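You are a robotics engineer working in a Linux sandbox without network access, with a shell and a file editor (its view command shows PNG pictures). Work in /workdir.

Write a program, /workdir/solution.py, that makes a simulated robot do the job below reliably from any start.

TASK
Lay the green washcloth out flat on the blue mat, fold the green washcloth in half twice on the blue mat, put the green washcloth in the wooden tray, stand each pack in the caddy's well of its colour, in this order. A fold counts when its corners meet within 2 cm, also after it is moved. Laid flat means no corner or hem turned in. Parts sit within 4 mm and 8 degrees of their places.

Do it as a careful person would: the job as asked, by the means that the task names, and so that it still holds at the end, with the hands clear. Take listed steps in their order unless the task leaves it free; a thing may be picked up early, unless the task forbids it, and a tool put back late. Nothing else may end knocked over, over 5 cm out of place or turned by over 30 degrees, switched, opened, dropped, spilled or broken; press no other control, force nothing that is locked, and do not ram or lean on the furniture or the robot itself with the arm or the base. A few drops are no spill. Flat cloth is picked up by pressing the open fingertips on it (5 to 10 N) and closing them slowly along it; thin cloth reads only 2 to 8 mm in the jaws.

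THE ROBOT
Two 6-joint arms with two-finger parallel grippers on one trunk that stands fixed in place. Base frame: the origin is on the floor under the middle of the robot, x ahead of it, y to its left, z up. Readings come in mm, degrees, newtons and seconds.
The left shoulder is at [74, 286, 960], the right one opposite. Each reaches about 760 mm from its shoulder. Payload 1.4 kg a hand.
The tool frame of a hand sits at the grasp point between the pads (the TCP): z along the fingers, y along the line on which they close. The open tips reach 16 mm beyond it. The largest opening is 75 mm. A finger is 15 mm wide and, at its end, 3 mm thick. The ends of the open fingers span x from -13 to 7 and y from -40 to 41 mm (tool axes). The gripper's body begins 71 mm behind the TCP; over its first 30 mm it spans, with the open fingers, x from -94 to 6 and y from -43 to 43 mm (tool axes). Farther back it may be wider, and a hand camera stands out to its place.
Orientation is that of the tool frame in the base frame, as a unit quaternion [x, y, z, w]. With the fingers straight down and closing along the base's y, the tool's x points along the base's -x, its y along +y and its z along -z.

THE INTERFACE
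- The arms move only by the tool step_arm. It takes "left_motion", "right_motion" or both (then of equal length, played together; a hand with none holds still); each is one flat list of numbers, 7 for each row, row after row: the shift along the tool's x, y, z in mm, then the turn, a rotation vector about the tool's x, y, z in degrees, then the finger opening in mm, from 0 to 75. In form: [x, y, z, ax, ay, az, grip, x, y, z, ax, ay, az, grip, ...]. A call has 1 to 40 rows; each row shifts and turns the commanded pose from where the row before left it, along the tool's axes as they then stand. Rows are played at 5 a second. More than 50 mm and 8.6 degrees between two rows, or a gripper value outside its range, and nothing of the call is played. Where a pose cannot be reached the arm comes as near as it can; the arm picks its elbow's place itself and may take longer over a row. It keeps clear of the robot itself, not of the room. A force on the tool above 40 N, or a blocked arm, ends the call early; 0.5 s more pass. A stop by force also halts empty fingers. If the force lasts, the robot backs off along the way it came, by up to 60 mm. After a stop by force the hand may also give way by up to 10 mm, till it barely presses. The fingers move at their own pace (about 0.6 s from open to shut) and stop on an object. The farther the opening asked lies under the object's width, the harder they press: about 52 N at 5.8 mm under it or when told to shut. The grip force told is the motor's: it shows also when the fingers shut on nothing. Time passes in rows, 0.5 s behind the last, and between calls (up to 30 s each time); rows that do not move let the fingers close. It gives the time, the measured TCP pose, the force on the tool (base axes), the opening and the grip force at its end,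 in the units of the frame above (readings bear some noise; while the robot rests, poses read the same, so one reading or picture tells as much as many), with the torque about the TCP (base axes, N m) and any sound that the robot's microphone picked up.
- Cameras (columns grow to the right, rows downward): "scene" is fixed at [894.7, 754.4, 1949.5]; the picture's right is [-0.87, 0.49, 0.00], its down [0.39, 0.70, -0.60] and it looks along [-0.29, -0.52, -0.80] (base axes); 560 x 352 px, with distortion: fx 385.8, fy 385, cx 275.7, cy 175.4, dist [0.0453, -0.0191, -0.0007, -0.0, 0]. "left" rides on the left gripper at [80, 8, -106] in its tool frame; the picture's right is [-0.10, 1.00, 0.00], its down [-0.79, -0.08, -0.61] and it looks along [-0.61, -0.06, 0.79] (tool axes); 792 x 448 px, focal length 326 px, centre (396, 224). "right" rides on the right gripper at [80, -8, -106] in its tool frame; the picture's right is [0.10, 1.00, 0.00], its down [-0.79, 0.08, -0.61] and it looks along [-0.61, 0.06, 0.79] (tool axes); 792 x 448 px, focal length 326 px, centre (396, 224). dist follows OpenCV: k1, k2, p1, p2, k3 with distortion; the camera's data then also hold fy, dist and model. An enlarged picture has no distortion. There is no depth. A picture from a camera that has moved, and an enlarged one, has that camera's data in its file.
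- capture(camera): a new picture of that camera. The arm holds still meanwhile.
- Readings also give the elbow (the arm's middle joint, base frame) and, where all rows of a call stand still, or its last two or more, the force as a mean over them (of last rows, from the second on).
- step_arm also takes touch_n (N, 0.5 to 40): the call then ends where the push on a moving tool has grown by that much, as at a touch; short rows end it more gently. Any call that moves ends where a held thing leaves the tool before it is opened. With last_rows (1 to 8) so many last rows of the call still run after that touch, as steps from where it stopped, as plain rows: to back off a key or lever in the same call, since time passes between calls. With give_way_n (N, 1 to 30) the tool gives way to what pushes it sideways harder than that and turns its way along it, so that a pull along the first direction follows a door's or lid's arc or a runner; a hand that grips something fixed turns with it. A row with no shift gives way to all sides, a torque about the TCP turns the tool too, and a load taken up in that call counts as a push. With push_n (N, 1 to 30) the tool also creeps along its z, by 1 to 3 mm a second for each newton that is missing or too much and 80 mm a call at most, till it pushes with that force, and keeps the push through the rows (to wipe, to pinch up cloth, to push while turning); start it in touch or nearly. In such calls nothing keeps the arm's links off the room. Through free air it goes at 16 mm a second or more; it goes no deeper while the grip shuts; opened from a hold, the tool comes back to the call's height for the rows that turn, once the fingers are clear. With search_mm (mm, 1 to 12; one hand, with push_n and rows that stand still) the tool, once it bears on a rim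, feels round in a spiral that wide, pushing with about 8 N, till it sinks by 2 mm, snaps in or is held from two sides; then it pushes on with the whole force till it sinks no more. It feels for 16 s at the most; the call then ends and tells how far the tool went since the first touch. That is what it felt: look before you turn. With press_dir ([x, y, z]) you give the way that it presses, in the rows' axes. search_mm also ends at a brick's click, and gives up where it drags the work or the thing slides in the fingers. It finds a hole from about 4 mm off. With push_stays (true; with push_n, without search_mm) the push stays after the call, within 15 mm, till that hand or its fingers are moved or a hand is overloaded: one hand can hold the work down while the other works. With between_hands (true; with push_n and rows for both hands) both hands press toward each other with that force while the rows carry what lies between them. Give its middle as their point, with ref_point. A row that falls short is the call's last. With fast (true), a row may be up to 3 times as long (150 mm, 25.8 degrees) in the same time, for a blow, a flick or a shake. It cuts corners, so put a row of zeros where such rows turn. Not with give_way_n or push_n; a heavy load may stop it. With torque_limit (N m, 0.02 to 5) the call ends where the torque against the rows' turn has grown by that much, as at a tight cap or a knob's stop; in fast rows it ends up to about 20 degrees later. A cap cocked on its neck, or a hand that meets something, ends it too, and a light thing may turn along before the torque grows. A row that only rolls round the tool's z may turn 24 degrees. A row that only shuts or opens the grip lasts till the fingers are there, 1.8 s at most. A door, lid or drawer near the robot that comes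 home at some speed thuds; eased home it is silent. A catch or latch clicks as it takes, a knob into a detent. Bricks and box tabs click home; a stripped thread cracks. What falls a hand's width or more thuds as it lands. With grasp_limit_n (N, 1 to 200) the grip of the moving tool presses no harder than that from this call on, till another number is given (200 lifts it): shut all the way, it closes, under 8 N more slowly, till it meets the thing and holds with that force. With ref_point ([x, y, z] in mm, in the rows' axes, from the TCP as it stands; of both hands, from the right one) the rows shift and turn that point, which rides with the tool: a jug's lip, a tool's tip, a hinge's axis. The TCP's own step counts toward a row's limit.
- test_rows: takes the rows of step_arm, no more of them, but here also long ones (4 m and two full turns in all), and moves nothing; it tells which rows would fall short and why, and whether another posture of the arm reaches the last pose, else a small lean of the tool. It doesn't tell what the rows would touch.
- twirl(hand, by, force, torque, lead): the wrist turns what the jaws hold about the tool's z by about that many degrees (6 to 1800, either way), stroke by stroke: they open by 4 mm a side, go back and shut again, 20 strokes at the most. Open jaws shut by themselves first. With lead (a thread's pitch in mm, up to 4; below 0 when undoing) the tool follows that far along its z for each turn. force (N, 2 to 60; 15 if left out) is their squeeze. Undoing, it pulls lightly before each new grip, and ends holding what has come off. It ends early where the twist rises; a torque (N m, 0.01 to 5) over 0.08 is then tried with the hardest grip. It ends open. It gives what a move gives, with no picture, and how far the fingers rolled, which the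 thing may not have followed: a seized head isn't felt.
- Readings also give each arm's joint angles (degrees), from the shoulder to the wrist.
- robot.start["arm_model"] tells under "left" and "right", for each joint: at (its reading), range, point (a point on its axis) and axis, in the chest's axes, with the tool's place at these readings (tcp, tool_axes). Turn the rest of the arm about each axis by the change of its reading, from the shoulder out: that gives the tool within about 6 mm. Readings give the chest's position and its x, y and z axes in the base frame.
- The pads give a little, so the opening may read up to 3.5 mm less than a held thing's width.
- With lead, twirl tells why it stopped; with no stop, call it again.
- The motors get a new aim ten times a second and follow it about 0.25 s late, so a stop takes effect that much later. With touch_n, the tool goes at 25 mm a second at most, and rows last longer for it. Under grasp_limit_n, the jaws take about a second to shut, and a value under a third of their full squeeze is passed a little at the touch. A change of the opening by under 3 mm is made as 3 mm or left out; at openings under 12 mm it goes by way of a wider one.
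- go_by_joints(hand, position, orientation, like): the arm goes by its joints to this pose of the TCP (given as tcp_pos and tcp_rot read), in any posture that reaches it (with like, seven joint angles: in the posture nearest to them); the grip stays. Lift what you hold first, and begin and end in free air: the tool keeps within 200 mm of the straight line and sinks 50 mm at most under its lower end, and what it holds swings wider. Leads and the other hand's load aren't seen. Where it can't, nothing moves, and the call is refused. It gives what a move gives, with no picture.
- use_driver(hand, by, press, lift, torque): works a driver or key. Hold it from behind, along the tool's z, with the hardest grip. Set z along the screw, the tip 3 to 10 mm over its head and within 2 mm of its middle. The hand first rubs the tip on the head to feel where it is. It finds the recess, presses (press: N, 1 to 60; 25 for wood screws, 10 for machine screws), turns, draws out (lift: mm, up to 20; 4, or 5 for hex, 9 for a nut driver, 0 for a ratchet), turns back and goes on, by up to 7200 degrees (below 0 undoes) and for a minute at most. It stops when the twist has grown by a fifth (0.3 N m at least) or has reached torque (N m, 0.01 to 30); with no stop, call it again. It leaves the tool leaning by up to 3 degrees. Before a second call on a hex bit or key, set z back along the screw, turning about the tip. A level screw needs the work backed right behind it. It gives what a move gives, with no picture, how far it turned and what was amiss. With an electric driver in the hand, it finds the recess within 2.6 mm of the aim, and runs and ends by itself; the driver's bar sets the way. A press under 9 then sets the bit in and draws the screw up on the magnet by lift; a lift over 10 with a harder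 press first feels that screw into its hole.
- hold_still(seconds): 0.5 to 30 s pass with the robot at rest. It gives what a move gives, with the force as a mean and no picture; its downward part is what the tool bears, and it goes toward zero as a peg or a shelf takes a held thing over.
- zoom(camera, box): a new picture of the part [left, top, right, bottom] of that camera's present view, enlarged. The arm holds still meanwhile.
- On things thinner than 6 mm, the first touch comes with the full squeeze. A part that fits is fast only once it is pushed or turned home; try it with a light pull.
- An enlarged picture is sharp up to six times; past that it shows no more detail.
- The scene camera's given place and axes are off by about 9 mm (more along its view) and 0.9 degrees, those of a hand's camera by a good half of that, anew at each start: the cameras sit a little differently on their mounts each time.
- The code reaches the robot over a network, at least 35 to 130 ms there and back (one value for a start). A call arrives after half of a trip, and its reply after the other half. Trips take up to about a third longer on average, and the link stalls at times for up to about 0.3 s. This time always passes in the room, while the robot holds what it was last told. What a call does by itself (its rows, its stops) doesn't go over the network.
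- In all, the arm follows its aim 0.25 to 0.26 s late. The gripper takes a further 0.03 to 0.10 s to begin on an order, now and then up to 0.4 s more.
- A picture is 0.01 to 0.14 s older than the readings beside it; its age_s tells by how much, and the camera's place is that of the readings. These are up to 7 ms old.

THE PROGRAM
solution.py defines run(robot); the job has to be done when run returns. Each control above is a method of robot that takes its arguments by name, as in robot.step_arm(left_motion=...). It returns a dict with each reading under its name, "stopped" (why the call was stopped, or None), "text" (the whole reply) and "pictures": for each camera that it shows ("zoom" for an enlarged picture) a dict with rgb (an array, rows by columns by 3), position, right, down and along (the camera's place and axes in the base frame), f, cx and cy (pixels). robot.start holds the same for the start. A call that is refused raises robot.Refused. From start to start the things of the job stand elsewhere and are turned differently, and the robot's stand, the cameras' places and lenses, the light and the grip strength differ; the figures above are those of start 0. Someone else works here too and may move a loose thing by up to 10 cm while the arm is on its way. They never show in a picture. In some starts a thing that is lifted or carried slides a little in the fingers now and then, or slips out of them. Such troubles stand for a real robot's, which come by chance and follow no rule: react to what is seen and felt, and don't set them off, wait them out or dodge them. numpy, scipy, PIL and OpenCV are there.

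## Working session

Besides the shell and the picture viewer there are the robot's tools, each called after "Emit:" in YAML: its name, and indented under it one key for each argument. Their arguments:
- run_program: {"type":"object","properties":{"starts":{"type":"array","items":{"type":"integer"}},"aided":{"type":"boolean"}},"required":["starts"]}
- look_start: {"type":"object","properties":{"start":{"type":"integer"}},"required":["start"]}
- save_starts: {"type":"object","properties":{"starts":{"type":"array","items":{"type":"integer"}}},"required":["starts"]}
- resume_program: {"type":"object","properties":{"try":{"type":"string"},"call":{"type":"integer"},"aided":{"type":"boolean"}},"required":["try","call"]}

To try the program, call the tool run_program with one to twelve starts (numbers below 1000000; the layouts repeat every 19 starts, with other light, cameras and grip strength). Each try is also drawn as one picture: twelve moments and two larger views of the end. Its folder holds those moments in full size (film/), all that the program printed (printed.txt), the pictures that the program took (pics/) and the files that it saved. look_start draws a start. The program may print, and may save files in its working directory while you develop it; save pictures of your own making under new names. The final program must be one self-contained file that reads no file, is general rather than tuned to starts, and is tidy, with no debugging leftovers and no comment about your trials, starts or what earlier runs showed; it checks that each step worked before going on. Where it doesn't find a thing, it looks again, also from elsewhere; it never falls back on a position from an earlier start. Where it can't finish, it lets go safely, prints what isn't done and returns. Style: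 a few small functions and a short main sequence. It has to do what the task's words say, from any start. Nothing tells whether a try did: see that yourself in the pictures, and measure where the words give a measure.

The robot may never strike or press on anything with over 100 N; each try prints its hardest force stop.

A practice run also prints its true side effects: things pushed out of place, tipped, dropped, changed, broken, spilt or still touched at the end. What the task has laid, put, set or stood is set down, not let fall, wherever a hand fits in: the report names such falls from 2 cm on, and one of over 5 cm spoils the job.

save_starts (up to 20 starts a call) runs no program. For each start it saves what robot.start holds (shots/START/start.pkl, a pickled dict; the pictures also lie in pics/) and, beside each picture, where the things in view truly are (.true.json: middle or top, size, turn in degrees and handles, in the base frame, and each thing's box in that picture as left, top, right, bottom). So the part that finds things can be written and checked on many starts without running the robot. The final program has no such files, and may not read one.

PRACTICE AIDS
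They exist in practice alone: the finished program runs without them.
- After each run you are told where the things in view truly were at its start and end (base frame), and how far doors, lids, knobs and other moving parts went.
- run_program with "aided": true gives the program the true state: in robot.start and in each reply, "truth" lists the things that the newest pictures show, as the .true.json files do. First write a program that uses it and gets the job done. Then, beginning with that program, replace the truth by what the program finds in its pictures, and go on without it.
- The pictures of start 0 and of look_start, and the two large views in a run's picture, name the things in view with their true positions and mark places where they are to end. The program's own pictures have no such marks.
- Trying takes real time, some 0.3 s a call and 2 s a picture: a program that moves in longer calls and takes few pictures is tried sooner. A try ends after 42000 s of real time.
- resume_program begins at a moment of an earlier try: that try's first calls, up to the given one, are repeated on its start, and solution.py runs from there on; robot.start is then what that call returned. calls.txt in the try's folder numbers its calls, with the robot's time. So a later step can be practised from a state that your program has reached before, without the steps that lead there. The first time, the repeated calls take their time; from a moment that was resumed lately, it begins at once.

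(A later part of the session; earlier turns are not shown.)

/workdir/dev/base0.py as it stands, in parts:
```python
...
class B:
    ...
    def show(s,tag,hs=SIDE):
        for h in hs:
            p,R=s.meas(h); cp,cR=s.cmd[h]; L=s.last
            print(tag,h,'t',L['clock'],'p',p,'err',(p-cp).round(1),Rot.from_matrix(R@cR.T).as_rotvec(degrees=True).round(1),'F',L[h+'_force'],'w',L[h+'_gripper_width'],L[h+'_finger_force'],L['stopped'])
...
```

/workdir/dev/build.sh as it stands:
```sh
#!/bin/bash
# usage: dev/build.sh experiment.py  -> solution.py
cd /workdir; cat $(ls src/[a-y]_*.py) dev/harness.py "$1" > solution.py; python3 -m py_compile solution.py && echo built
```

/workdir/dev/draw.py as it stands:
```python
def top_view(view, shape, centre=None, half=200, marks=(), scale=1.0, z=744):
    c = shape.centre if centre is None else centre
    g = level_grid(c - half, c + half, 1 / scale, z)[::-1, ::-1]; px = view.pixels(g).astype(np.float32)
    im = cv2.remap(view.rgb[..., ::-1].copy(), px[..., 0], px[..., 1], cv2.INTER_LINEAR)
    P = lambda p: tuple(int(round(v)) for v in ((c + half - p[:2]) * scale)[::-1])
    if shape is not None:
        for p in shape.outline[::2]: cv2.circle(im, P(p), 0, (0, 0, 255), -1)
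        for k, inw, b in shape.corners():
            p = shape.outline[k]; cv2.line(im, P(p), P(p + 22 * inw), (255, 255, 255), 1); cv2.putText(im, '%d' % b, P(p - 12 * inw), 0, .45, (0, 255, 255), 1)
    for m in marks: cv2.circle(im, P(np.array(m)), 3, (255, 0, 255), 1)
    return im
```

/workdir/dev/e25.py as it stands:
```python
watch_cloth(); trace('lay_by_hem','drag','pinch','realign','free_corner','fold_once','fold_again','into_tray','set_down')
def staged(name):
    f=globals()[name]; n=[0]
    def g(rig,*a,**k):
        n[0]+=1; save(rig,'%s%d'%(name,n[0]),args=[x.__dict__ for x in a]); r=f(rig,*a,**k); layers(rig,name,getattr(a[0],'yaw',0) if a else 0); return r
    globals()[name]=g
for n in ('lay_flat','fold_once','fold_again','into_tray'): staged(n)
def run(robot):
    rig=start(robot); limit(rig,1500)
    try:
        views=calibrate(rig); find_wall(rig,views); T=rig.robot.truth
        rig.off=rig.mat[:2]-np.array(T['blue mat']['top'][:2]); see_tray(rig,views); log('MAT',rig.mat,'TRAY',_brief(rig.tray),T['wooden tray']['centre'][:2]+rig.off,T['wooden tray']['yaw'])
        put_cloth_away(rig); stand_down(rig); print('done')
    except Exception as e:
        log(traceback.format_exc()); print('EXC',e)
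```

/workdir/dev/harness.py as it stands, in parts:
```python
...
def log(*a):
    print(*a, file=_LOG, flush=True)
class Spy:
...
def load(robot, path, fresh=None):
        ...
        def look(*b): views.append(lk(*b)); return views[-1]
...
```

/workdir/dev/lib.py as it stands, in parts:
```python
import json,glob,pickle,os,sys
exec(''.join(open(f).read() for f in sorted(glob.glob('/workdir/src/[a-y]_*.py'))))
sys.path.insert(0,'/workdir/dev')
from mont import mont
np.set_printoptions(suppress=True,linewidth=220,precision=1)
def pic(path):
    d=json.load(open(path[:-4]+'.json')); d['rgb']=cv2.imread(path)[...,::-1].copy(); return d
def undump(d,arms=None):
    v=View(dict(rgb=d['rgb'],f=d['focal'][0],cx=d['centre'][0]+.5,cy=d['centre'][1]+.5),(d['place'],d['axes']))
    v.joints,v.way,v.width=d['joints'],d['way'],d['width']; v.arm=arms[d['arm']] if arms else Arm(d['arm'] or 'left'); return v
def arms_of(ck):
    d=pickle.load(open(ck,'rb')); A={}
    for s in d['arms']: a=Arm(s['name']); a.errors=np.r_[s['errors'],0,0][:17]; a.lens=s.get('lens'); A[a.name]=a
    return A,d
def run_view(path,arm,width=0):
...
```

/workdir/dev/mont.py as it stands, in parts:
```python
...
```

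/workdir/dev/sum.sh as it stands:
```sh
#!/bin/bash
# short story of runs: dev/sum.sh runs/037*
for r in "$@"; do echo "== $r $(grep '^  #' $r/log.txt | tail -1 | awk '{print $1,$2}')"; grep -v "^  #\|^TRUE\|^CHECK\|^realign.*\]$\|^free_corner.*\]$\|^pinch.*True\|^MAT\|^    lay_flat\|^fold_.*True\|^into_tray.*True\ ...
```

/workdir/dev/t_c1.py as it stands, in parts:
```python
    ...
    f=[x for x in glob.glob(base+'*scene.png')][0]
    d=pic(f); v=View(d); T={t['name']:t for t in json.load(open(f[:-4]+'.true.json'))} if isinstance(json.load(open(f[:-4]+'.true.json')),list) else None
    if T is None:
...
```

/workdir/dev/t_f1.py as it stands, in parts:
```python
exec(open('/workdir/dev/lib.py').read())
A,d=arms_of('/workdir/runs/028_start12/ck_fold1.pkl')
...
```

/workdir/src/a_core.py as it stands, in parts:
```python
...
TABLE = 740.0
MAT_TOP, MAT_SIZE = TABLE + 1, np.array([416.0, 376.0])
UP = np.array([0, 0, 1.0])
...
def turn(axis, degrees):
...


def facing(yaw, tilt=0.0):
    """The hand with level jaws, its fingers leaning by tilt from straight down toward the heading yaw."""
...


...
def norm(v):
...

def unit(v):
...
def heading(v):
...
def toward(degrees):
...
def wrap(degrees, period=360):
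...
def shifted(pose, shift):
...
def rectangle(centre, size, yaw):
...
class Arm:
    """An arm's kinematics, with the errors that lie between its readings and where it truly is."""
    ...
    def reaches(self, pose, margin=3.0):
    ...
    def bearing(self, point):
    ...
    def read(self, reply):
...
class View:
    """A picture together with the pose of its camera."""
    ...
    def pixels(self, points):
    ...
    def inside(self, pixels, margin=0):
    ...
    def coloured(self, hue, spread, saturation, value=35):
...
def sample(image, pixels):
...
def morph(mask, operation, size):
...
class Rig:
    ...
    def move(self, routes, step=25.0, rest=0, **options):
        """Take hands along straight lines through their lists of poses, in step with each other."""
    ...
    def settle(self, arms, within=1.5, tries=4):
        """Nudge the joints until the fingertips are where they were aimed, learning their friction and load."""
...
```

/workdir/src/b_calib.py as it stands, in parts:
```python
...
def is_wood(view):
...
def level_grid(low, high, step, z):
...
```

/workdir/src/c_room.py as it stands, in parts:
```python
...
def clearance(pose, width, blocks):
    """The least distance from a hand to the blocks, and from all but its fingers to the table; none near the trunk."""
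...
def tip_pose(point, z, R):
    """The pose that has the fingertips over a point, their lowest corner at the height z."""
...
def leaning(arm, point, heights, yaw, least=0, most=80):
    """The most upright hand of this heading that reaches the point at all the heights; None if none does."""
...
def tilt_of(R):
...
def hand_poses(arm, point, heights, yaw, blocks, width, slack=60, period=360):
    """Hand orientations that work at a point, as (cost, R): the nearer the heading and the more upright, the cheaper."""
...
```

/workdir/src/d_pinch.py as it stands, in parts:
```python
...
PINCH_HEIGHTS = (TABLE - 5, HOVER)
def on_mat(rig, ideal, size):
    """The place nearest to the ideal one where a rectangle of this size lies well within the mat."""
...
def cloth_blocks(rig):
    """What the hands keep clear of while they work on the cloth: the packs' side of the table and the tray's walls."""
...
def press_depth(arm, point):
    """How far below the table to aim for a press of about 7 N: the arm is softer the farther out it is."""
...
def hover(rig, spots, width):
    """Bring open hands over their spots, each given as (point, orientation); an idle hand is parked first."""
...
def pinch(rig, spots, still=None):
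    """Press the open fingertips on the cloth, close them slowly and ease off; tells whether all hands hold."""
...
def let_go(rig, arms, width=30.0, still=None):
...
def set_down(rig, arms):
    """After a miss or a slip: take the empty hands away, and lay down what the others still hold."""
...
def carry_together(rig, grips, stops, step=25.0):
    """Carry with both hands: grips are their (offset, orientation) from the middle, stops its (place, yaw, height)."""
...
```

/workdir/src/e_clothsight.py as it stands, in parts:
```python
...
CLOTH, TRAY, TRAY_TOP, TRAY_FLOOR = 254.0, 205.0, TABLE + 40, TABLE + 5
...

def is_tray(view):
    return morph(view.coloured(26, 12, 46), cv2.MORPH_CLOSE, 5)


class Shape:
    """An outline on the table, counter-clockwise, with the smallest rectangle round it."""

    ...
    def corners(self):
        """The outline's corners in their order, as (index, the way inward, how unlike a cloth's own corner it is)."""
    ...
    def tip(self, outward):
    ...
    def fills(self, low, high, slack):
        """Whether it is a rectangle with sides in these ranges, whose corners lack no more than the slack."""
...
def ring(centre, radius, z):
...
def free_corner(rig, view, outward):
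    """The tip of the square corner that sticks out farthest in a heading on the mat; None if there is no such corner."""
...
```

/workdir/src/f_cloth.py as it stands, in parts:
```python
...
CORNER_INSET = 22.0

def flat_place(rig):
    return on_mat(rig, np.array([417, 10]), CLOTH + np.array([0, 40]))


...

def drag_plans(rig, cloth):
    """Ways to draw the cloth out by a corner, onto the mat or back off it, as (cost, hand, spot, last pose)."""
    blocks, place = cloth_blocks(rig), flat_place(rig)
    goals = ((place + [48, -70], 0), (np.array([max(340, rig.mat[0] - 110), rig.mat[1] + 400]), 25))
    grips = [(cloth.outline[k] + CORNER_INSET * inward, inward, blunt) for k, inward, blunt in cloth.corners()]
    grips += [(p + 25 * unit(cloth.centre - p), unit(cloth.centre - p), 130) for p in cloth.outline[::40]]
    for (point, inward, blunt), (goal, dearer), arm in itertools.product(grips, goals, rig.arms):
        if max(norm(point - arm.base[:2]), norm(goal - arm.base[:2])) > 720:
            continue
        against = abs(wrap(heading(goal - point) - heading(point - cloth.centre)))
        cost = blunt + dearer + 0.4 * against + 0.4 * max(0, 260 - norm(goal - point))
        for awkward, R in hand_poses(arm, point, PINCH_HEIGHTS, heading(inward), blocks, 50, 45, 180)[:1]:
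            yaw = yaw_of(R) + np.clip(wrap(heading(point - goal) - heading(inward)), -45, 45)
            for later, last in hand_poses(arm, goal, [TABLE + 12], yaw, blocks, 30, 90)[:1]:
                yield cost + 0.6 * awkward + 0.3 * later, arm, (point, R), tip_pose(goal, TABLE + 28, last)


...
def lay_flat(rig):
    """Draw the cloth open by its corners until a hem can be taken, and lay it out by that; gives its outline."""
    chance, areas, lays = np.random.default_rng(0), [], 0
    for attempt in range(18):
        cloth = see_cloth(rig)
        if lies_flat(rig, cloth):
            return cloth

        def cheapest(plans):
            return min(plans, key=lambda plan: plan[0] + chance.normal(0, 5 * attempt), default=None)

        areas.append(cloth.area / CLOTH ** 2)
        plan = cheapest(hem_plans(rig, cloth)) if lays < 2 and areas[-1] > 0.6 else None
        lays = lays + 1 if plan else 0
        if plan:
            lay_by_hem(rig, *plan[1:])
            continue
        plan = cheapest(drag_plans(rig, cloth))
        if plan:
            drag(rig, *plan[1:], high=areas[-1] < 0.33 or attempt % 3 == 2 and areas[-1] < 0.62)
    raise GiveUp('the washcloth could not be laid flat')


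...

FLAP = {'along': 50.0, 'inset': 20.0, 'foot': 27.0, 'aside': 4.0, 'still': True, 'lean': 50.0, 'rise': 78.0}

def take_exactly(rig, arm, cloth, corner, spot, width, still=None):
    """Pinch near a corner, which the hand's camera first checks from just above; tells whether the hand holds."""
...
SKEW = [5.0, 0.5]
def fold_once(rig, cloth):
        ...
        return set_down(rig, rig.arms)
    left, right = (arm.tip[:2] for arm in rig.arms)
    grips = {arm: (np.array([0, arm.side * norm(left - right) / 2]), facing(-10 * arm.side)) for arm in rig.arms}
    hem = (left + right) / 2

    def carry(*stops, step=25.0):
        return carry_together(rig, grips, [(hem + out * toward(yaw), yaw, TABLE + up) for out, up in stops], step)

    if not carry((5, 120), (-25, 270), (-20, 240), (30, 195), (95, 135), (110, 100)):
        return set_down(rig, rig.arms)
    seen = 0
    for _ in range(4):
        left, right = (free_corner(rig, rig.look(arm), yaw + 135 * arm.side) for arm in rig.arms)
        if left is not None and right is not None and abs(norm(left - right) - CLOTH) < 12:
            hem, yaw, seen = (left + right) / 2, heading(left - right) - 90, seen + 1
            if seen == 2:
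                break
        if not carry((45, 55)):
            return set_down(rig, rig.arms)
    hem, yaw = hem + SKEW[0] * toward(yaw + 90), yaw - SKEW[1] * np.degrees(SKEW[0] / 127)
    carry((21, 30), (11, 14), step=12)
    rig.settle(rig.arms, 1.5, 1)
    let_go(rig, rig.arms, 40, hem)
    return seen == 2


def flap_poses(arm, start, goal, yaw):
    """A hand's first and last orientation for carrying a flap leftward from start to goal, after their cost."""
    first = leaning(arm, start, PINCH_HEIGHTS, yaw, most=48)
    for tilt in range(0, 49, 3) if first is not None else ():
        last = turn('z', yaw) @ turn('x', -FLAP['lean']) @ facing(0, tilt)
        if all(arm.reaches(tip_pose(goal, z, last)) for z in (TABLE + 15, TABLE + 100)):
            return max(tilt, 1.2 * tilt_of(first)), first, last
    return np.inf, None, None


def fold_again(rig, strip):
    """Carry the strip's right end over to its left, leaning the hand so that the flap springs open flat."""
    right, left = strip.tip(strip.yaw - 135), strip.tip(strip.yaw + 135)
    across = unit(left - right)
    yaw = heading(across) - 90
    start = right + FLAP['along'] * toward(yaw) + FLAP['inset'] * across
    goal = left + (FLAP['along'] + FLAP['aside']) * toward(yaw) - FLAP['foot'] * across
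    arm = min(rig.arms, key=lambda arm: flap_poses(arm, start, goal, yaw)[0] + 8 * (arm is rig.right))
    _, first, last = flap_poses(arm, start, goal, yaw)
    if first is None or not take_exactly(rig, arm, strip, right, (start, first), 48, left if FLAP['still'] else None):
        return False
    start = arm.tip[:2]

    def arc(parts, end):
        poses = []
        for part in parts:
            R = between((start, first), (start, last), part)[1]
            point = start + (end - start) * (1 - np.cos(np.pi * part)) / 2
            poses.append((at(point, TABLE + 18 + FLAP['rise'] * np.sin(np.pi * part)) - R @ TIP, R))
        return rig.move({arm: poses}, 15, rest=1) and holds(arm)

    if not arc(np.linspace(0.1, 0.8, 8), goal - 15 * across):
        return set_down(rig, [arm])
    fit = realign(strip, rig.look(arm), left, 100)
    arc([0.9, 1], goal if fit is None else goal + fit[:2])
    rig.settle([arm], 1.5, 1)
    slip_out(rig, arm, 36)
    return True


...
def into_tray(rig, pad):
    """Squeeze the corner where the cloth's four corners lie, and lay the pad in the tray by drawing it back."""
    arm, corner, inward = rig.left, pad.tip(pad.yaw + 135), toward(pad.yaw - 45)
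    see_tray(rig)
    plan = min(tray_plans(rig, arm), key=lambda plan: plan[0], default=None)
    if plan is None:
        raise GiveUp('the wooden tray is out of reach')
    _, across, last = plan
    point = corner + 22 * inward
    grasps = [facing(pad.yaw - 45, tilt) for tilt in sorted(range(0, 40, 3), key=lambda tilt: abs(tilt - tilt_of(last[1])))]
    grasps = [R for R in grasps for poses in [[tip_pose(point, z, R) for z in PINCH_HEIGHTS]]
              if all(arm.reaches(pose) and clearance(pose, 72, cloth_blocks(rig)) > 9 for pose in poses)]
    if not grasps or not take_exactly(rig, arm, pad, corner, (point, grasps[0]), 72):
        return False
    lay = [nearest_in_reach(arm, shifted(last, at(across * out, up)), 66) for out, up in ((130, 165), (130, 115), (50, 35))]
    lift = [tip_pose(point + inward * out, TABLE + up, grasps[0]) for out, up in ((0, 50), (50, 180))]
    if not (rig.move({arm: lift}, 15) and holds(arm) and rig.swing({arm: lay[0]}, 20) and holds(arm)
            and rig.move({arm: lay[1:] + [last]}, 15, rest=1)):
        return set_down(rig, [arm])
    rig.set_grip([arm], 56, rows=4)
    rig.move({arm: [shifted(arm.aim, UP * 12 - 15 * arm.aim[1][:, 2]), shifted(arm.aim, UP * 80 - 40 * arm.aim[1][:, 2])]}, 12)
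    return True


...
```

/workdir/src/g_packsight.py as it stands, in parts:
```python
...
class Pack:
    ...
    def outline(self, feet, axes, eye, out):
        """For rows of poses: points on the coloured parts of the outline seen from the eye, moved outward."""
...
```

View /tmp/m.png

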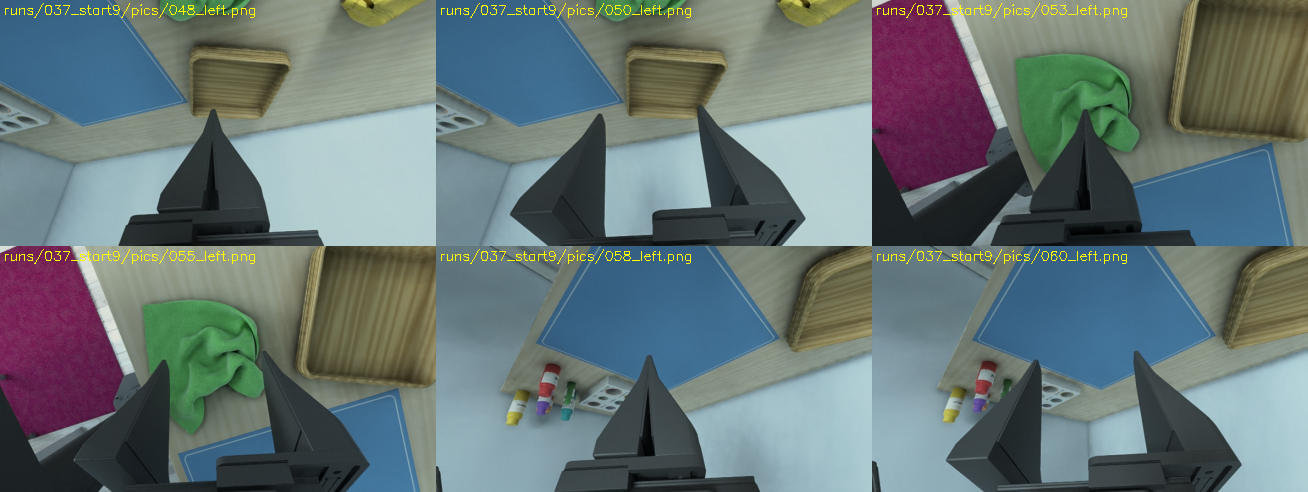

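```bash
cd /workdir; cat > /tmp/f.py <<'E'
exec(open('/workdir/dev/lib.py').read())
out=[]
for f in ['runs/037_start9/pics/043_left.png','runs/037_start9/pics/048_left.png','runs/037_start9/pics/053_left.png']:
    if not os.path.exists(f): f=f.replace('043','045')
    v=View(pic(f)); m=is_tray(v); im=v.rgb[...,::-1].copy(); im[m]=(0,0,255)*np.ones(3)*.5+im[m]*.5; out.append(im)
v=View(pic('runs/037_start9/pics/048_left.png'))
print(np.percentile(v.hsv[110:200,370:480].reshape(-1,3),[2,10,50,90,98],axis=0)); print(np.percentile(v.hsv[60:130,540:600].reshape(-1,3),[2,10,50,90,98],axis=0))
cv2.imwrite('/tmp/m.png',cv2.resize(np.hstack(out),None,fx=.6,fy=.6))
E
ls runs/037_start9/pics | grep png | head -24 | tr '\n' ' '; python3 /tmp/f.py
```

```text
000_left.png 000_right.png 000_scene.png 005_left.png 008_left.png 010_left.png 012_left.png 013_zoom.png 020_right.png 023_right.png 025_right.png 027_right.png 030_right.png 032_right.png 033_zoom.png 039_left.png 041_left.png 043_left.png 046_left.png 048_left.png 050_left.png 053_left.png 055_left.png 058_left.png [[ 24.  70.  77.]
 [ 25.  75.  84.]
 [ 27.  85. 100.]
 [ 29.  96. 114.]
 [ 30. 106. 122.]]
[[ 41.  20. 133.]
 [ 43.  23. 137.]
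 [ 48.  26. 148.]
 [ 55.  30. 156.]
 [ 57.  32. 159.]]
```

View /tmp/m.png

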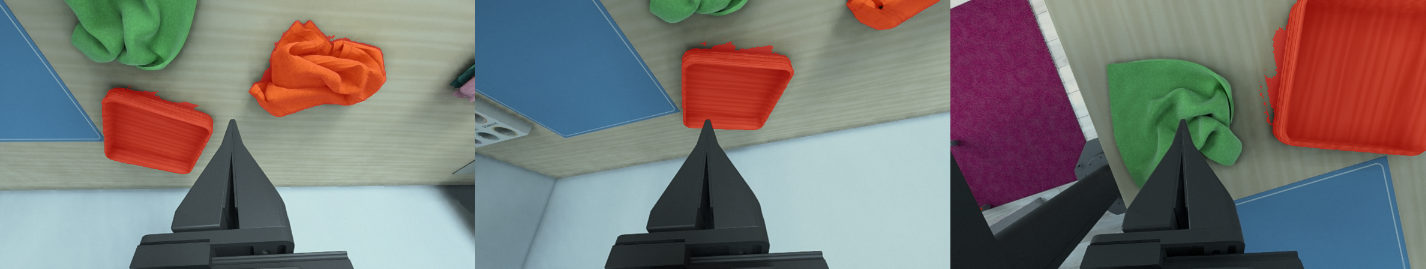

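```bash
cd /workdir; cat > /tmp/f.py <<'E'
exec(open('/workdir/dev/lib.py').read())
import re
rows=[]
def stats(f,trayc,name):
    v=View(pic(f)); sm=cv2.GaussianBlur(v.rgb,(0,0),1.0).astype(float); w=np.log((sm[...,0]+1)/(sm[...,2]+1))
    g=level_grid(trayc-55,trayc+55,4,750).reshape(-1,3); px=v.pixels(g); ok=v.inside(px,3)&(sample(v.hsv[...,1],px)>40)&(sample(w,px)>0.1)
    if ok.mean()<0.6: return
    rg=np.concatenate([ring(trayc,r,740) for r in (165,180,195)]); p2=v.pixels(rg); o2=v.inside(p2,3)&(sample(is_wood(v),p2)>.5)
    if o2.sum()<15: return
    wood=np.median(w[is_wood(v)])
    rows.append((name,*np.percentile(sample(w,px[ok]),[3,50,97]),*np.percentile(sample(w,p2[o2]),[50,97]),wood))
for s in range(39):
    for f in glob.glob(f'shots/{s}/pics/*.true.json'):
        d=json.load(open(f)); d=d if isinstance(d,list) else d.get('things',d.get('truth'))
        for t in d:
            if t['name']=='wooden tray': stats(f.replace('.true.json','.png'),np.array(t['centre'][:2]),f'{s}{f.split("_")[-1][:2]}')
for r,c in (('037_start9',(755,177)),('037_start1',(619,265)),('036_start16',(656,335)),('037_start0',(760,230)),('037_start6',(700,330))):
    for f in sorted(glob.glob(f'runs/{r}/pics/0[3-5]*_left.png'))[:5]: stats(f,np.array(c,float),r[4:])
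for r in rows: print(r[0],' '.join('%.2f'%x for x in r[1:]))
E
python3 /tmp/f.py
```

```text
1sc 0.34 0.39 0.44 0.05 0.21 0.02
4sc 0.34 0.40 0.45 0.04 0.10 0.03
5sc 0.28 0.32 0.37 -0.01 0.19 -0.02
5ri 0.22 0.29 0.37 -0.04 0.34 -0.06
10sc 0.30 0.35 0.40 -0.01 0.05 -0.02
10ri 0.34 0.39 0.46 0.03 0.15 0.01
11sc 0.22 0.42 0.45 0.08 0.13 0.01
11ri 0.29 0.37 0.43 0.01 0.35 0.00
13sc 0.36 0.42 0.46 0.05 0.17 0.04
13ri 0.26 0.33 0.44 -0.03 0.34 -0.03
13le 0.19 0.27 0.33 -0.08 0.03 -0.09
18sc 0.32 0.37 0.44 0.01 0.08 0.01
23sc 0.24 0.28 0.32 -0.07 -0.03 -0.06
29sc 0.32 0.36 0.41 0.03 0.07 0.01
29ri 0.35 0.39 0.46 0.02 0.23 0.02
30sc 0.26 0.30 0.34 -0.03 -0.01 -0.03
32sc 0.22 0.27 0.31 -0.07 0.00 -0.08
32le 0.29 0.38 0.44 0.02 0.18 0.02
35sc 0.41 0.46 0.50 0.11 0.17 0.08
37ri 0.35 0.43 0.51 0.05 0.19 0.04
start9 0.32 0.39 0.49 0.05 0.31 0.02
start9 0.31 0.38 0.48 0.05 0.30 0.03
start9 0.32 0.39 0.46 0.05 0.30 0.04
start9 0.31 0.38 0.46 0.04 0.36 0.04
start9 0.32 0.39 0.49 0.05 0.14 0.02
start1 0.23 0.29 0.36 -0.04 -0.01 -0.04
start1 0.23 0.29 0.36 -0.05 -0.01 -0.05
start0 0.27 0.32 0.37 -0.00 0.35 0.02
start0 0.24 0.32 0.41 -0.02 0.01 -0.02
start0 0.24 0.32 0.41 -0.03 0.01 -0.02
start6 0.36 0.42 0.49 0.08 0.19 0.05
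start6 0.37 0.43 0.50 0.08 0.17 0.06
start6 0.36 0.44 0.54 0.08 0.15 0.07
start6 0.36 0.44 0.54 0.08 0.14 0.07
```

```bash
cd /workdir; for r in runs/037_start6 runs/037_start0 runs/037_start1; do echo $r; grep -B1 "^pinch" $r/log.txt | grep "^  #" | sed -e 's/.*step_arm [0-9]*//; s/F\[[^]]*\]//g; s/\[[^]]*\]//g' | tr '\n' '|'; echo; done; python3 dev/mont.py /tmp/m.png 4 0.8 runs/037_start6/t_0[1-5].png runs/037_start6/t_1[146].png
```

```text
runs/037_start6
  l:  w3.4|  l:  w6.5 r:  w3.8|  l:  w5.3 r:  w4.2|  l:  w6.8|  l:  w6.1 r:  w4.2|  l:  w6.5 r:  w4.2|  l:  w4.2|  l:  w6.1 r:  w4.2|  l:  w6.1 r:  w5.7|  l:  w4.6|  l:  w4.6|  l:  w4.6|  l:  w4.6|  l:  w4.2|  r:  w4.6|  r:  w9.1|
runs/037_start0
  l:  w3.1|  l:  w5.1 r:  w4.4|  l:  w4.4 r:  w4.1|  l:  w4.1|  r:  w4.8|  l:  w4.1 r:  w4.1|  l:  w4.4 r:  w4.1|  l:  w4.4|  l:  w4.4|  l:  w4.1 r:  w3.7|  l:  w4.1 r:  w4.1|  l:  w3.7|  l:  w6.5|  r:  w4.4|  l:  w6.1|  r:  w6.1|  l:  w9.5|
runs/037_start1
  r:  w4.1|  l:  w4.2 r:  w4.0|  l:  w4.2 r:  w4.0|  l:  w6.9|  l:  w10.3|
```

View /tmp/m.png

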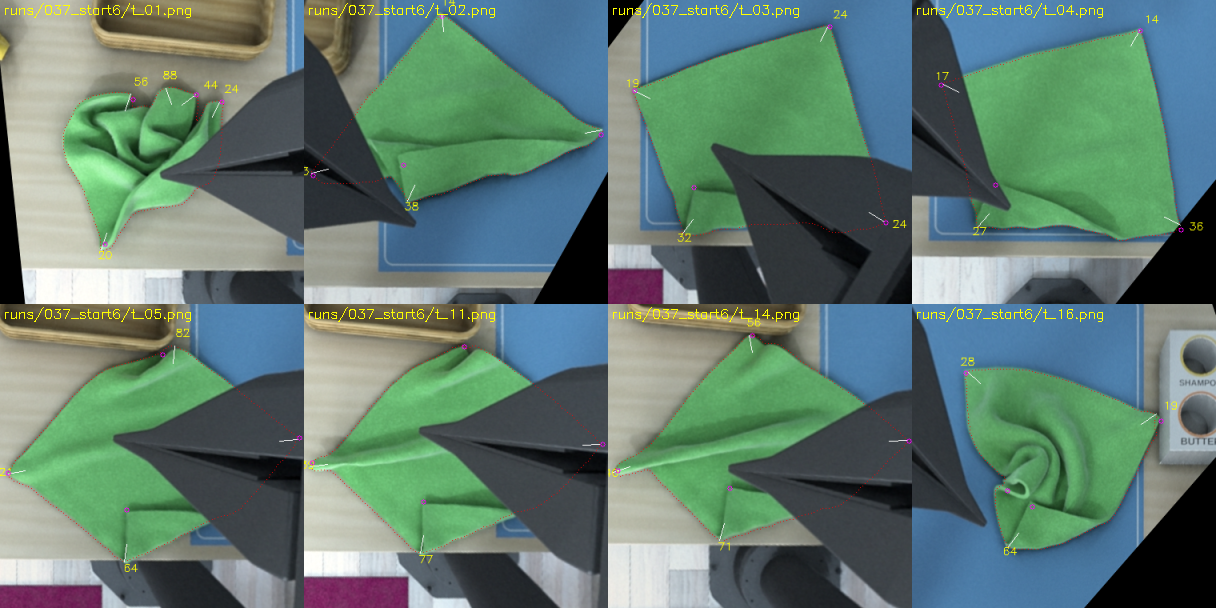

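```bash
cd /workdir; python3 - <<'E'
import re
p='src/e_clothsight.py'; s=open(p).read()
s=s.replace('''def is_tray(view):
    return morph(view.coloured(26, 12, 46), cv2.MORPH_CLOSE, 5)
''','''def is_tray(view):
    red, _, blue = cv2.split(cv2.GaussianBlur(view.rgb, (0, 0), 1.0) + 1.0)
    warmth = np.log(red / blue)
    warmth -= np.median(np.r_[0, warmth[is_wood(view)]])
    return morph(morph((warmth > 0.21) & (warmth < 0.7) & view.coloured(26, 16, 20), cv2.MORPH_CLOSE, 5), cv2.MORPH_OPEN, 5)
''')
open(p,'w').write(s)

p='src/d_pinch.py'; s=open(p).read()
s+='''def slide(rig, cloth, goal, turned):
    """Press the open fingertips on the cloth, and slide it to a goal while turning it by so many degrees."""
    plans, long = [], turn('z', cloth.yaw)[:2, cloth.size.argmax()] * cloth.size.max()
    for arm, along, off in itertools.product(rig.arms, (0, -0.14, 0.14, -0.27, 0.27), range(-60, 61, 15)):
        ends = cloth.centre + along * long, goal + along * turn('z', turned)[:2, :2] @ long
        yaw = arm.bearing(cloth.centre) + off - turned / 2
        Rs = [leaning(arm, point, PINCH_HEIGHTS, yaw + part * turned, most=48) for part, point in enumerate(ends)]
        if all(R is not None and clearance(tip_pose(point, TABLE, R), 70, cloth_blocks(rig)) > 9 for point, R in zip(ends, Rs)):
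            plans.append((max(map(tilt_of, Rs)) + 80 * abs(along) + 0.1 * abs(off), arm, ends, Rs))
    if not plans:
        return False
    _, arm, ends, Rs = min(plans, key=lambda plan: plan[0])
    hover(rig, {arm: (ends[0], Rs[0])}, 70)
    first, last = (tip_pose(point, cloth.levels[-1] + 1 - press_depth(arm, point), R) for point, R in zip(ends, Rs))
    rig.move({arm: [shifted(first, UP * 30), first]}, 10)
    rig.move({arm: [last]}, 10, rest=1)
    rig.move({arm: [shifted(last, UP * 25), shifted(last, UP * 100)]}, 15)
    return True


'''
open(p,'w').write(s)

p='src/f_cloth.py'; s=open(p).read()
a=s.index('def flat_place'); b=s.index('def drag_plans')
s=s[:a]+'''LAY = [(300, 262), (255, 228), (140, 125), (55, 48), (17, 20), (17, 8)]


def flat_place(rig):
    return on_mat(rig, np.array([417, 10]), CLOTH + np.array([16, 40]))


def is_square(cloth):
    return cloth.fills(CLOTH - 11, CLOTH + 12, 11) and cloth.area > 0.945 * cloth.size.prod()


def lies_flat(rig, cloth):
    """Whether the cloth is a whole square, laid where and how the folds need it."""
    return (is_square(cloth) and abs(cloth.yaw - rig.mat[2]) < 9 and norm(cloth.centre - flat_place(rig)) < 40
            and off_mat(rig, cloth.outline) < 0)


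def off_mat(rig, points):
    """How far the farthest of the points lies beyond the mat's edge."""
    return (np.abs((points - rig.mat[:2]) @ turn('z', rig.mat[2])[:2, :2]) - MAT_SIZE / 2).max()


def hem_plans(rig, cloth):
    """Ways for both hands to take the ends of a hem, as (cost, spots, 1 for the near hem or -1 for the far one)."""
    blocks = cloth_blocks(rig)
    for ends in itertools.permutations(cloth.corners(), 2):
        (i, _, _), (j, _, _) = ends
        hem = np.roll(cloth.outline, -i, 0)[:(j - i) % len(cloth.outline) + 1]
        axes = turn('z', heading(hem[-1] - hem[0]))[:2, :2]
        chord, bow = norm(hem[-1] - hem[0]), np.abs((hem - hem[0]) @ axes[:, 1]).max()
        sticks_out = np.abs((cloth.outline - (hem[0] + hem[-1]) / 2) @ axes[:, 0]).max() - CLOTH / 2
        way = 1 if axes[0, 1] > 0 else -1
        yaw = heading(way * axes[:, 1])
        if not (232 < 2 * len(hem) < 285 and chord > 215 and bow < 30 and sticks_out < 32 and abs(yaw) < 75):
            continue
        spots, cost = {}, bow + 2 * max(0, sticks_out - 8) + abs(yaw) / 3
        for arm, (k, inward, blunt) in zip(rig.arms, ends[::way]):
            point = cloth.outline[k] + CORNER_INSET * inward
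            poses = hand_poses(arm, point, PINCH_HEIGHTS, yaw - 12 * arm.side * way, blocks, 50, 0)
            if poses and tilt_of(poses[0][1]) < 46 and blunt < 70:
                spots[arm], cost = (point, poses[0][1]), cost + poses[0][0] + blunt
        if len(spots) == 2:
            yield cost, spots, way


def spread_out(rig, span, way):
    """Lift the hem that both hands hold till the cloth hangs, and lay it on the mat by drawing it after them."""
    left, right = (arm.tip for arm in rig.arms)
    start, turned, yaw = (left + right) / 2, heading(left - right) - 90, rig.mat[2]
    trail = way * toward(yaw)
    hem = flat_place(rig) - trail * CLOTH / 2
    stops = [(start[:2] + (hem + 150 * trail - start[:2]) * part, turned + wrap(yaw - turned) * part, TABLE + 70 + 200 * part)
             for part in np.linspace(0, 1, 5)]
    stops += [(hem + trail * out, yaw, TABLE + up) for out, up in LAY]
    grips = {arm: (np.array([0, arm.side * span / 2]), facing(-12 * arm.side * way)) for arm in rig.arms}
    if not carry_together(rig, grips, stops):
        return set_down(rig, rig.arms)
    let_go(rig, rig.arms)
    return True


def lay_by_hem(rig, spots, way):
    hover(rig, spots, 50)
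    if not pinch(rig, spots):
        return set_down(rig, rig.arms)
    return spread_out(rig, np.clip(norm(rig.left.tip - rig.right.tip), 200, 214), way)


'''+s[b:]
s=s.replace('''        if lies_flat(rig, cloth):
            return cloth

''','''        if lies_flat(rig, cloth):
            return cloth
        if is_square(cloth) and attempt % 3 and slide(rig, cloth, flat_place(rig), rig.mat[2] - cloth.yaw):
            continue

''')
s=s.replace("if lays < 2 and areas[-1] > 0.6 else None","if lays < 3 and areas[-1] > 0.55 else None")
a=s.index("    if not carry((5, 120)"); b=s.index("def flap_poses")
s=s[:a]+'''    if not carry((5, 120), (-25, 270), (-20, 240), (30, 195), (95, 135), (110, 100)):
        return set_down(rig, rig.arms)
    for stop in ((90, 82), (72, 70), (54, 62), (36, 58), (18, 56), (0, 56)):
        if not carry(stop):
            return set_down(rig, rig.arms)
        free = free_hem(rig, yaw)
        if free:
            break
    else:
        return spread_out(rig, norm(left - right), 1) and False
    hem, yaw = free
    carry((36, 48))
    hem, yaw = free_hem(rig, yaw) or free
    hem, yaw = hem + SKEW[0] * toward(yaw + 90), yaw - SKEW[1] * np.degrees(SKEW[0] / 127)
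    carry((21, 30), (11, 14), step=12)
    rig.settle(rig.arms, 1.5, 1)
    let_go(rig, rig.arms, 40, hem)
    return True


def free_hem(rig, yaw):
    """The middle and the heading of the hem that lies under the two hands; None unless both its corners show."""
    left = free_corner(rig, rig.look(rig.left), yaw + 135)
    right = None if left is None else free_corner(rig, rig.look(rig.right), yaw - 135)
    if right is not None and abs(norm(left - right) - CLOTH) < 12:
        return (left + right) / 2, heading(left - right) - 90
    return None


'''+s[b:]
a=s.index("def flap_poses"); b=s.index("    start = arm.tip[:2]\n")
s=s[:a]+'''def flap_plan(rig, right, left):
    """The better hand to carry a strip's near right corner onto its near left: (cost, hand, first spot, last spot)."""
    across, plans = unit(left - right), [(np.inf, None, None, None)]
    yaw = heading(across) - 90
    start = right + FLAP['along'] * toward(yaw) + FLAP['inset'] * across
    goal = left + (FLAP['along'] + FLAP['aside']) * toward(yaw) - FLAP['foot'] * across
    for arm in rig.arms:
        first = leaning(arm, start, PINCH_HEIGHTS, yaw, most=48)
        lasts = (turn('z', yaw) @ turn('x', -FLAP['lean']) @ facing(0, tilt) for tilt in range(0, 49, 3) if first is not None)
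        for k, last in enumerate(lasts):
            if all(arm.reaches(tip_pose(goal, z, last)) for z in (TABLE + 15, TABLE + 100)):
                if min(clearance(tip_pose(p, TABLE + 15, R), 48, cloth_blocks(rig)) for p, R in ((start, first), (goal, last))) > 9:
                    plans.append((max(3 * k, 1.2 * tilt_of(first)) + 8 * (arm is rig.right), arm, (start, first), (goal, last)))
                break
    return min(plans, key=lambda plan: plan[0])


def strip_places(rig, strip):
    """Where on the mat the strip could lie for its fold, as (cost, centre, yaw)."""
    for x, y, yaw in itertools.product((-140, -120, -100, -70, -40), range(-20, 51, 14), (-24, -12, 0, 12, 24)):
        box = rectangle(rig.mat[:2] + [x, y], strip.size, yaw)
        if off_mat(rig, box) < -5:
            effort = 12 + 0.05 * norm(box.mean(0) - strip.centre) + 0.1 * abs(yaw - strip.yaw)
            yield flap_plan(rig, box[0], box[3])[0] + effort, box.mean(0), yaw


def fold_again(rig, strip):
    """Carry the strip's right end over to its left, leaning the hand so that the flap springs open flat."""
    right, left = strip.tip(strip.yaw - 135), strip.tip(strip.yaw + 135)
    across = unit(left - right)
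    cost, arm, spot, end = flap_plan(rig, right, left)
    cost = np.inf if off_mat(rig, strip.outline) > 2 else cost
    if cost > 22:
        better, centre, yaw = min(strip_places(rig, strip), key=lambda place: place[0])
        if better < cost and slide(rig, strip, centre, yaw - strip.yaw):
            return False
    if arm is None or not take_exactly(rig, arm, strip, right, spot, 48, left if FLAP['still'] else None):
        return False
    first, (goal, last) = spot[1], end
'''+s[b:]
s=s.replace("'foot': 27.0, 'aside': 4.0","'foot': 29.0, 'aside': 2.0")
open(p,'w').write(s)
E
cat > /tmp/f.py <<'E'
exec(open('/workdir/dev/lib.py').read())
import time,types
class R: pass
for mat in ((578,-100),(578,-150),(528,0),(528,-100),(478,-100),(378,-100),(428,0),(528,50)):
    rig=R(); rig.left,rig.right=rig.arms=Arm('left'),Arm('right'); rig.mat=np.array([*mat,0.]); rig.tray=R(); rig.tray.centre=rig.mat[:2]+[180,330]; rig.tray.yaw=0
    st=R(); st.size=np.array([126,262.]); st.centre=flat_place(rig)+[-45,0]; st.yaw=0
    t=time.time(); box=rectangle(st.centre,st.size,0); c=flap_plan(rig,box[0],box[3])
    b=min(strip_places(rig,st),key=lambda p:p[0]); box=rectangle(b[1],st.size,b[2]); c2=flap_plan(rig,box[0],box[3])
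    print(mat,flat_place(rig),'now',round(c[0],1),c[1] and c[1].name,'best',b,c2[1].name,round(c2[0]),'%.1fs'%(time.time()-t))
E
python3 /tmp/f.py
```

```text
(578, -100) [517. -71.] now inf None best (np.float64(48.48386659841747), array([508., -92.]), 24) right 32 0.5s
(578, -150) [ 517. -121.] now 50 right best (np.float64(36.91047804212664), array([ 508., -156.]), 24) right 20 0.4s
(528, 0) [467.  10.] now 18.0 left best (np.float64(17.718962010041764), array([408.,  50.]), 0) left 4 0.4s
(528, -100) [467. -71.] now 50.4 left best (np.float64(40.44014802271205), array([ 458., -120.]), 24) right 23 0.5s
(478, -100) [417. -71.] now 39.6 left best (np.float64(37.833712082089235), array([408., -64.]), -24) left 22 0.5s
(378, -100) [417. -71.] now inf None best (np.float64(29.767862823809764), array([308., -50.]), 0) left 14 0.4s
(428, 0) [417.  10.] now 7.2 left best (np.float64(12.92195444572929), array([358.,  22.]), 0) left 0 0.4s
(528, 50) [467.  21.] now inf None best (np.float64(14.64433356443547), array([408.,  72.]), 0) left 0 0.4s
```

```bash
cd /workdir; sed -i 's/np.array(\[417, 10\]), CLOTH/np.array([417, max(10, rig.mat[1] - 5)]), CLOTH/' src/f_cloth.py; sed -i "s/trace('lay_by_hem','drag','pinch','realign','free_corner'/trace('lay_by_hem','drag','slide','pinch','realign','free_hem'/; s/limit(rig,1500)/limit(rig,1200)/" dev/e25.py; sed -i 's/\^free_corner.\*\\\]\$/^free_hem/' dev/sum.sh; dev/build.sh dev/e25.py; python3 -m pyflakes solution.py | head
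```

```text
built
python3.13: No module named pyflakes
```

Emit:
run_program:
  starts: [0,6,9,3]
  aided: true

```text
start 0: the program ran to its end; ended at 577 s after 265 calls; force stops 0; side effects: wash towel is still touched; picture: runs/038_start0/film.png
truly, at the start (base frame, mm): green washcloth middle [509.0, 242.0, 756.0], its own corners [[581.0, 235.0, 762.0], [576.0, 175.0, 744.0], [522.0, 122.0, 750.0], [416.0, 325.0, 744.0]], 42% lying open; blue mat top [578.0, -100.0, 741.0], turned -90.0 degrees; towel basket top [782.0, 207.0, 745.0], turned -103.0 degrees; baby shampoo bottle middle [371.0, -461.0, 795.0], turned 174.0 degrees; hair rinse bottle middle [669.0, -570.0, 790.0], turned -144.0 degrees; curl spray can middle [480.0, -338.0, 792.0], turned 32.0 degrees; hair butter jar middle [407.0, -554.0, 767.0], turned -141.0 degrees; scalp oil bottle middle [413.0, -333.0, 775.0], turned -147.0 degrees; hair foam bottle middle [460.0, -412.0, 782.0], turned -41.0 degrees
truly, at the end (base frame, mm): green washcloth middle [513.0, -67.0, 746.0], its own corners [[635.0, 65.0, 744.0], [388.0, 26.0, 745.0], [391.0, -171.0, 769.0], [556.0, -164.0, 744.0]], 84% lying open; blue mat top [578.0, -100.0, 741.0], turned -90.0 degrees; towel basket top [782.0, 207.0, 745.0], turned -103.0 degrees; baby shampoo bottle middle [371.0, -461.0, 795.0], turned 174.0 degrees; hair rinse bottle middle [669.0, -570.0, 790.0], turned -144.0 degrees; curl spray can middle [480.0, -338.0, 792.0], turned 32.0 degrees; hair butter jar middle [407.0, -554.0, 767.0], turned -141.0 degrees; scalp oil bottle middle [413.0, -333.0, 775.0], turned -147.0 degrees; hair foam bottle middle [460.0, -412.0, 782.0], turned -41.0 degrees; white hair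 wash caddy middle [638.0, -410.0, 755.0], turned -90.0 degrees; wooden tray middle [782.0, 207.0, 760.0], turned -103.0 degrees
EXC time limit

start 6: the program ran to its end; ended at 424 s after 218 calls; force stops 0; side effects: none; picture: runs/038_start6/film.png
truly, at the start (base frame, mm): green washcloth middle [443.0, 364.0, 758.0], its own corners [[514.0, 386.0, 766.0], [520.0, 307.0, 743.0], [511.0, 275.0, 747.0], [333.0, 421.0, 763.0]], 36% lying open; blue mat top [528.0, 0.0, 741.0], turned -90.0 degrees; towel basket top [672.0, 320.0, 745.0], turned -95.0 degrees; baby shampoo bottle middle [361.0, -239.0, 795.0], turned -172.0 degrees; hair rinse bottle middle [416.0, -341.0, 790.0], turned 156.0 degrees; curl spray can middle [398.0, -420.0, 792.0], turned 79.0 degrees; hair butter jar middle [459.0, -262.0, 767.0], turned -33.0 degrees; scalp oil bottle middle [352.0, -480.0, 775.0], turned -24.0 degrees; hair foam bottle middle [563.0, -464.0, 782.0], turned -120.0 degrees; white hair wash caddy middle [588.0, -310.0, 755.0], turned -90.0 degrees
truly, at the end (base frame, mm): green washcloth middle [679.0, 318.0, 761.0], its own corners [[625.0, 267.0, 757.0], [613.0, 271.0, 748.0], [614.0, 256.0, 771.0], [607.0, 262.0, 762.0]], 26% lying open; blue mat top [528.0, 0.0, 741.0], turned -90.0 degrees; towel basket top [672.0, 320.0, 745.0], turned -95.0 degrees; baby shampoo bottle middle [361.0, -239.0, 795.0], turned -172.0 degrees; hair rinse bottle middle [416.0, -341.0, 790.0], turned 156.0 degrees; curl spray can middle [398.0, -420.0, 792.0], turned 79.0 degrees; hair butter jar middle [459.0, -262.0, 767.0], turned -33.0 degrees; scalp oil bottle middle [352.0, -480.0, 775.0], turned -24.0 degrees; hair foam bottle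 middle [563.0, -464.0, 782.0], turned -120.0 degrees; white hair wash caddy middle [588.0, -310.0, 755.0], turned -90.0 degrees; yellow toddler t-shirt middle [547.0, 641.0, 760.0], its own corners (two of the hem, then the upper outer ends) [[502.0, 663.0, 741.0], [534.0, 659.0, 742.0], [485.0, 672.0, 743.0], [577.0, 588.0, 741.0]], the middle of its top edge [554.0, 711.0, 742.0], 28% lying open
done

start 9: the program ran to its end; ended at 550 s after 220 calls; force stops 0; side effects: wash towel is still touched; picture: runs/038_start9/film.png
truly, at the start (base frame, mm): green washcloth middle [489.0, 192.0, 754.0], its own corners [[566.0, 170.0, 747.0], [550.0, 104.0, 743.0], [408.0, 71.0, 743.0], [411.0, 319.0, 744.0]], 52% lying open; blue mat top [578.0, -150.0, 741.0], turned -90.0 degrees; towel basket top [755.0, 177.0, 745.0], turned -114.0 degrees; baby shampoo bottle middle [409.0, -637.0, 795.0], turned 147.0 degrees; hair rinse bottle middle [527.0, -533.0, 790.0], turned -137.0 degrees; curl spray can middle [450.0, -504.0, 792.0], turned -86.0 degrees; hair butter jar middle [479.0, -626.0, 767.0], turned -103.0 degrees; scalp oil bottle middle [505.0, -476.0, 775.0], turned 17.0 degrees; hair foam bottle middle [430.0, -416.0, 782.0], turned 100.0 degrees
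truly, at the end (base frame, mm): green washcloth middle [470.0, -116.0, 747.0], its own corners [[556.0, 25.0, 744.0], [529.0, -212.0, 745.0], [423.0, -228.0, 758.0], [439.0, -16.0, 752.0]], 65% lying open; blue mat top [578.0, -150.0, 741.0], turned -90.0 degrees; towel basket top [755.0, 177.0, 745.0], turned -114.0 degrees; baby shampoo bottle middle [409.0, -637.0, 795.0], turned 147.0 degrees; hair rinse bottle middle [527.0, -533.0, 790.0], turned -137.0 degrees; curl spray can middle [450.0, -504.0, 792.0], turned -86.0 degrees; hair butter jar middle [479.0, -626.0, 767.0], turned -103.0 degrees; white hair wash caddy middle [638.0, -460.0, 755.0], turned -90.0 degrees; wooden tray middle [755.0, 177.0, 760.0], turned -114.0 degrees
EXC time limit

start 3: the program ran to its end; ended at 609 s after 258 calls; force stops 0; side effects: none; picture: runs/038_start3/film.png
truly, at the start (base frame, mm): green washcloth middle [453.0, 415.0, 755.0], its own corners [[533.0, 416.0, 765.0], [523.0, 341.0, 743.0], [454.0, 293.0, 743.0], [347.0, 500.0, 744.0]], 46% lying open; blue mat top [528.0, 50.0, 741.0], turned -90.0 degrees; towel basket top [742.0, 369.0, 745.0], turned -102.0 degrees; baby shampoo bottle middle [441.0, -255.0, 795.0], turned -49.0 degrees; hair rinse bottle middle [472.0, -399.0, 790.0], turned 119.0 degrees; curl spray can middle [412.0, -330.0, 792.0], turned 169.0 degrees; hair butter jar middle [332.0, -356.0, 767.0], turned -20.0 degrees; scalp oil bottle middle [394.0, -392.0, 775.0], turned -177.0 degrees; hair foam bottle middle [351.0, -229.0, 782.0], turned 165.0 degrees; white hair wash caddy middle [588.0, -260.0, 755.0], turned -90.0 degrees
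truly, at the end (base frame, mm): green washcloth middle [459.0, 298.0, 743.0], its own corners [[620.0, 354.0, 743.0], [512.0, 120.0, 744.0], [294.0, 256.0, 747.0], [407.0, 473.0, 743.0]], 97% lying open; blue mat top [528.0, 50.0, 741.0], turned -90.0 degrees; towel basket top [742.0, 369.0, 745.0], turned -102.0 degrees; baby shampoo bottle middle [441.0, -255.0, 795.0], turned -49.0 degrees; hair rinse bottle middle [472.0, -399.0, 790.0], turned 119.0 degrees; curl spray can middle [412.0, -330.0, 792.0], turned 169.0 degrees; hair butter jar middle [332.0, -356.0, 767.0], turned -20.0 degrees; scalp oil bottle middle [394.0, -392.0, 775.0], turned -177.0 degrees; hair foam bottle middle [351.0, -229.0, 782.0], turned 165.0 degrees; yellow toddler t-shirt middle [547.0, 691.0, 760.0], its own corners (two of the hem, then the upper outer ends) [[502.0, 713.0, 741.0], [534.0, 709.0, 742.0], [485.0, 722.0, 743.0], [577.0, 638.0, 741.0]], the middle of its top edge [554.0, 761.0, 742.0], 28% lying open; wooden tray middle [742.0, 369.0, 760.0], turned -102.0 degrees; white hair wash caddy middle [588.0, -260.0, 755.0], turned -90.0 degrees
EXC time limit
```

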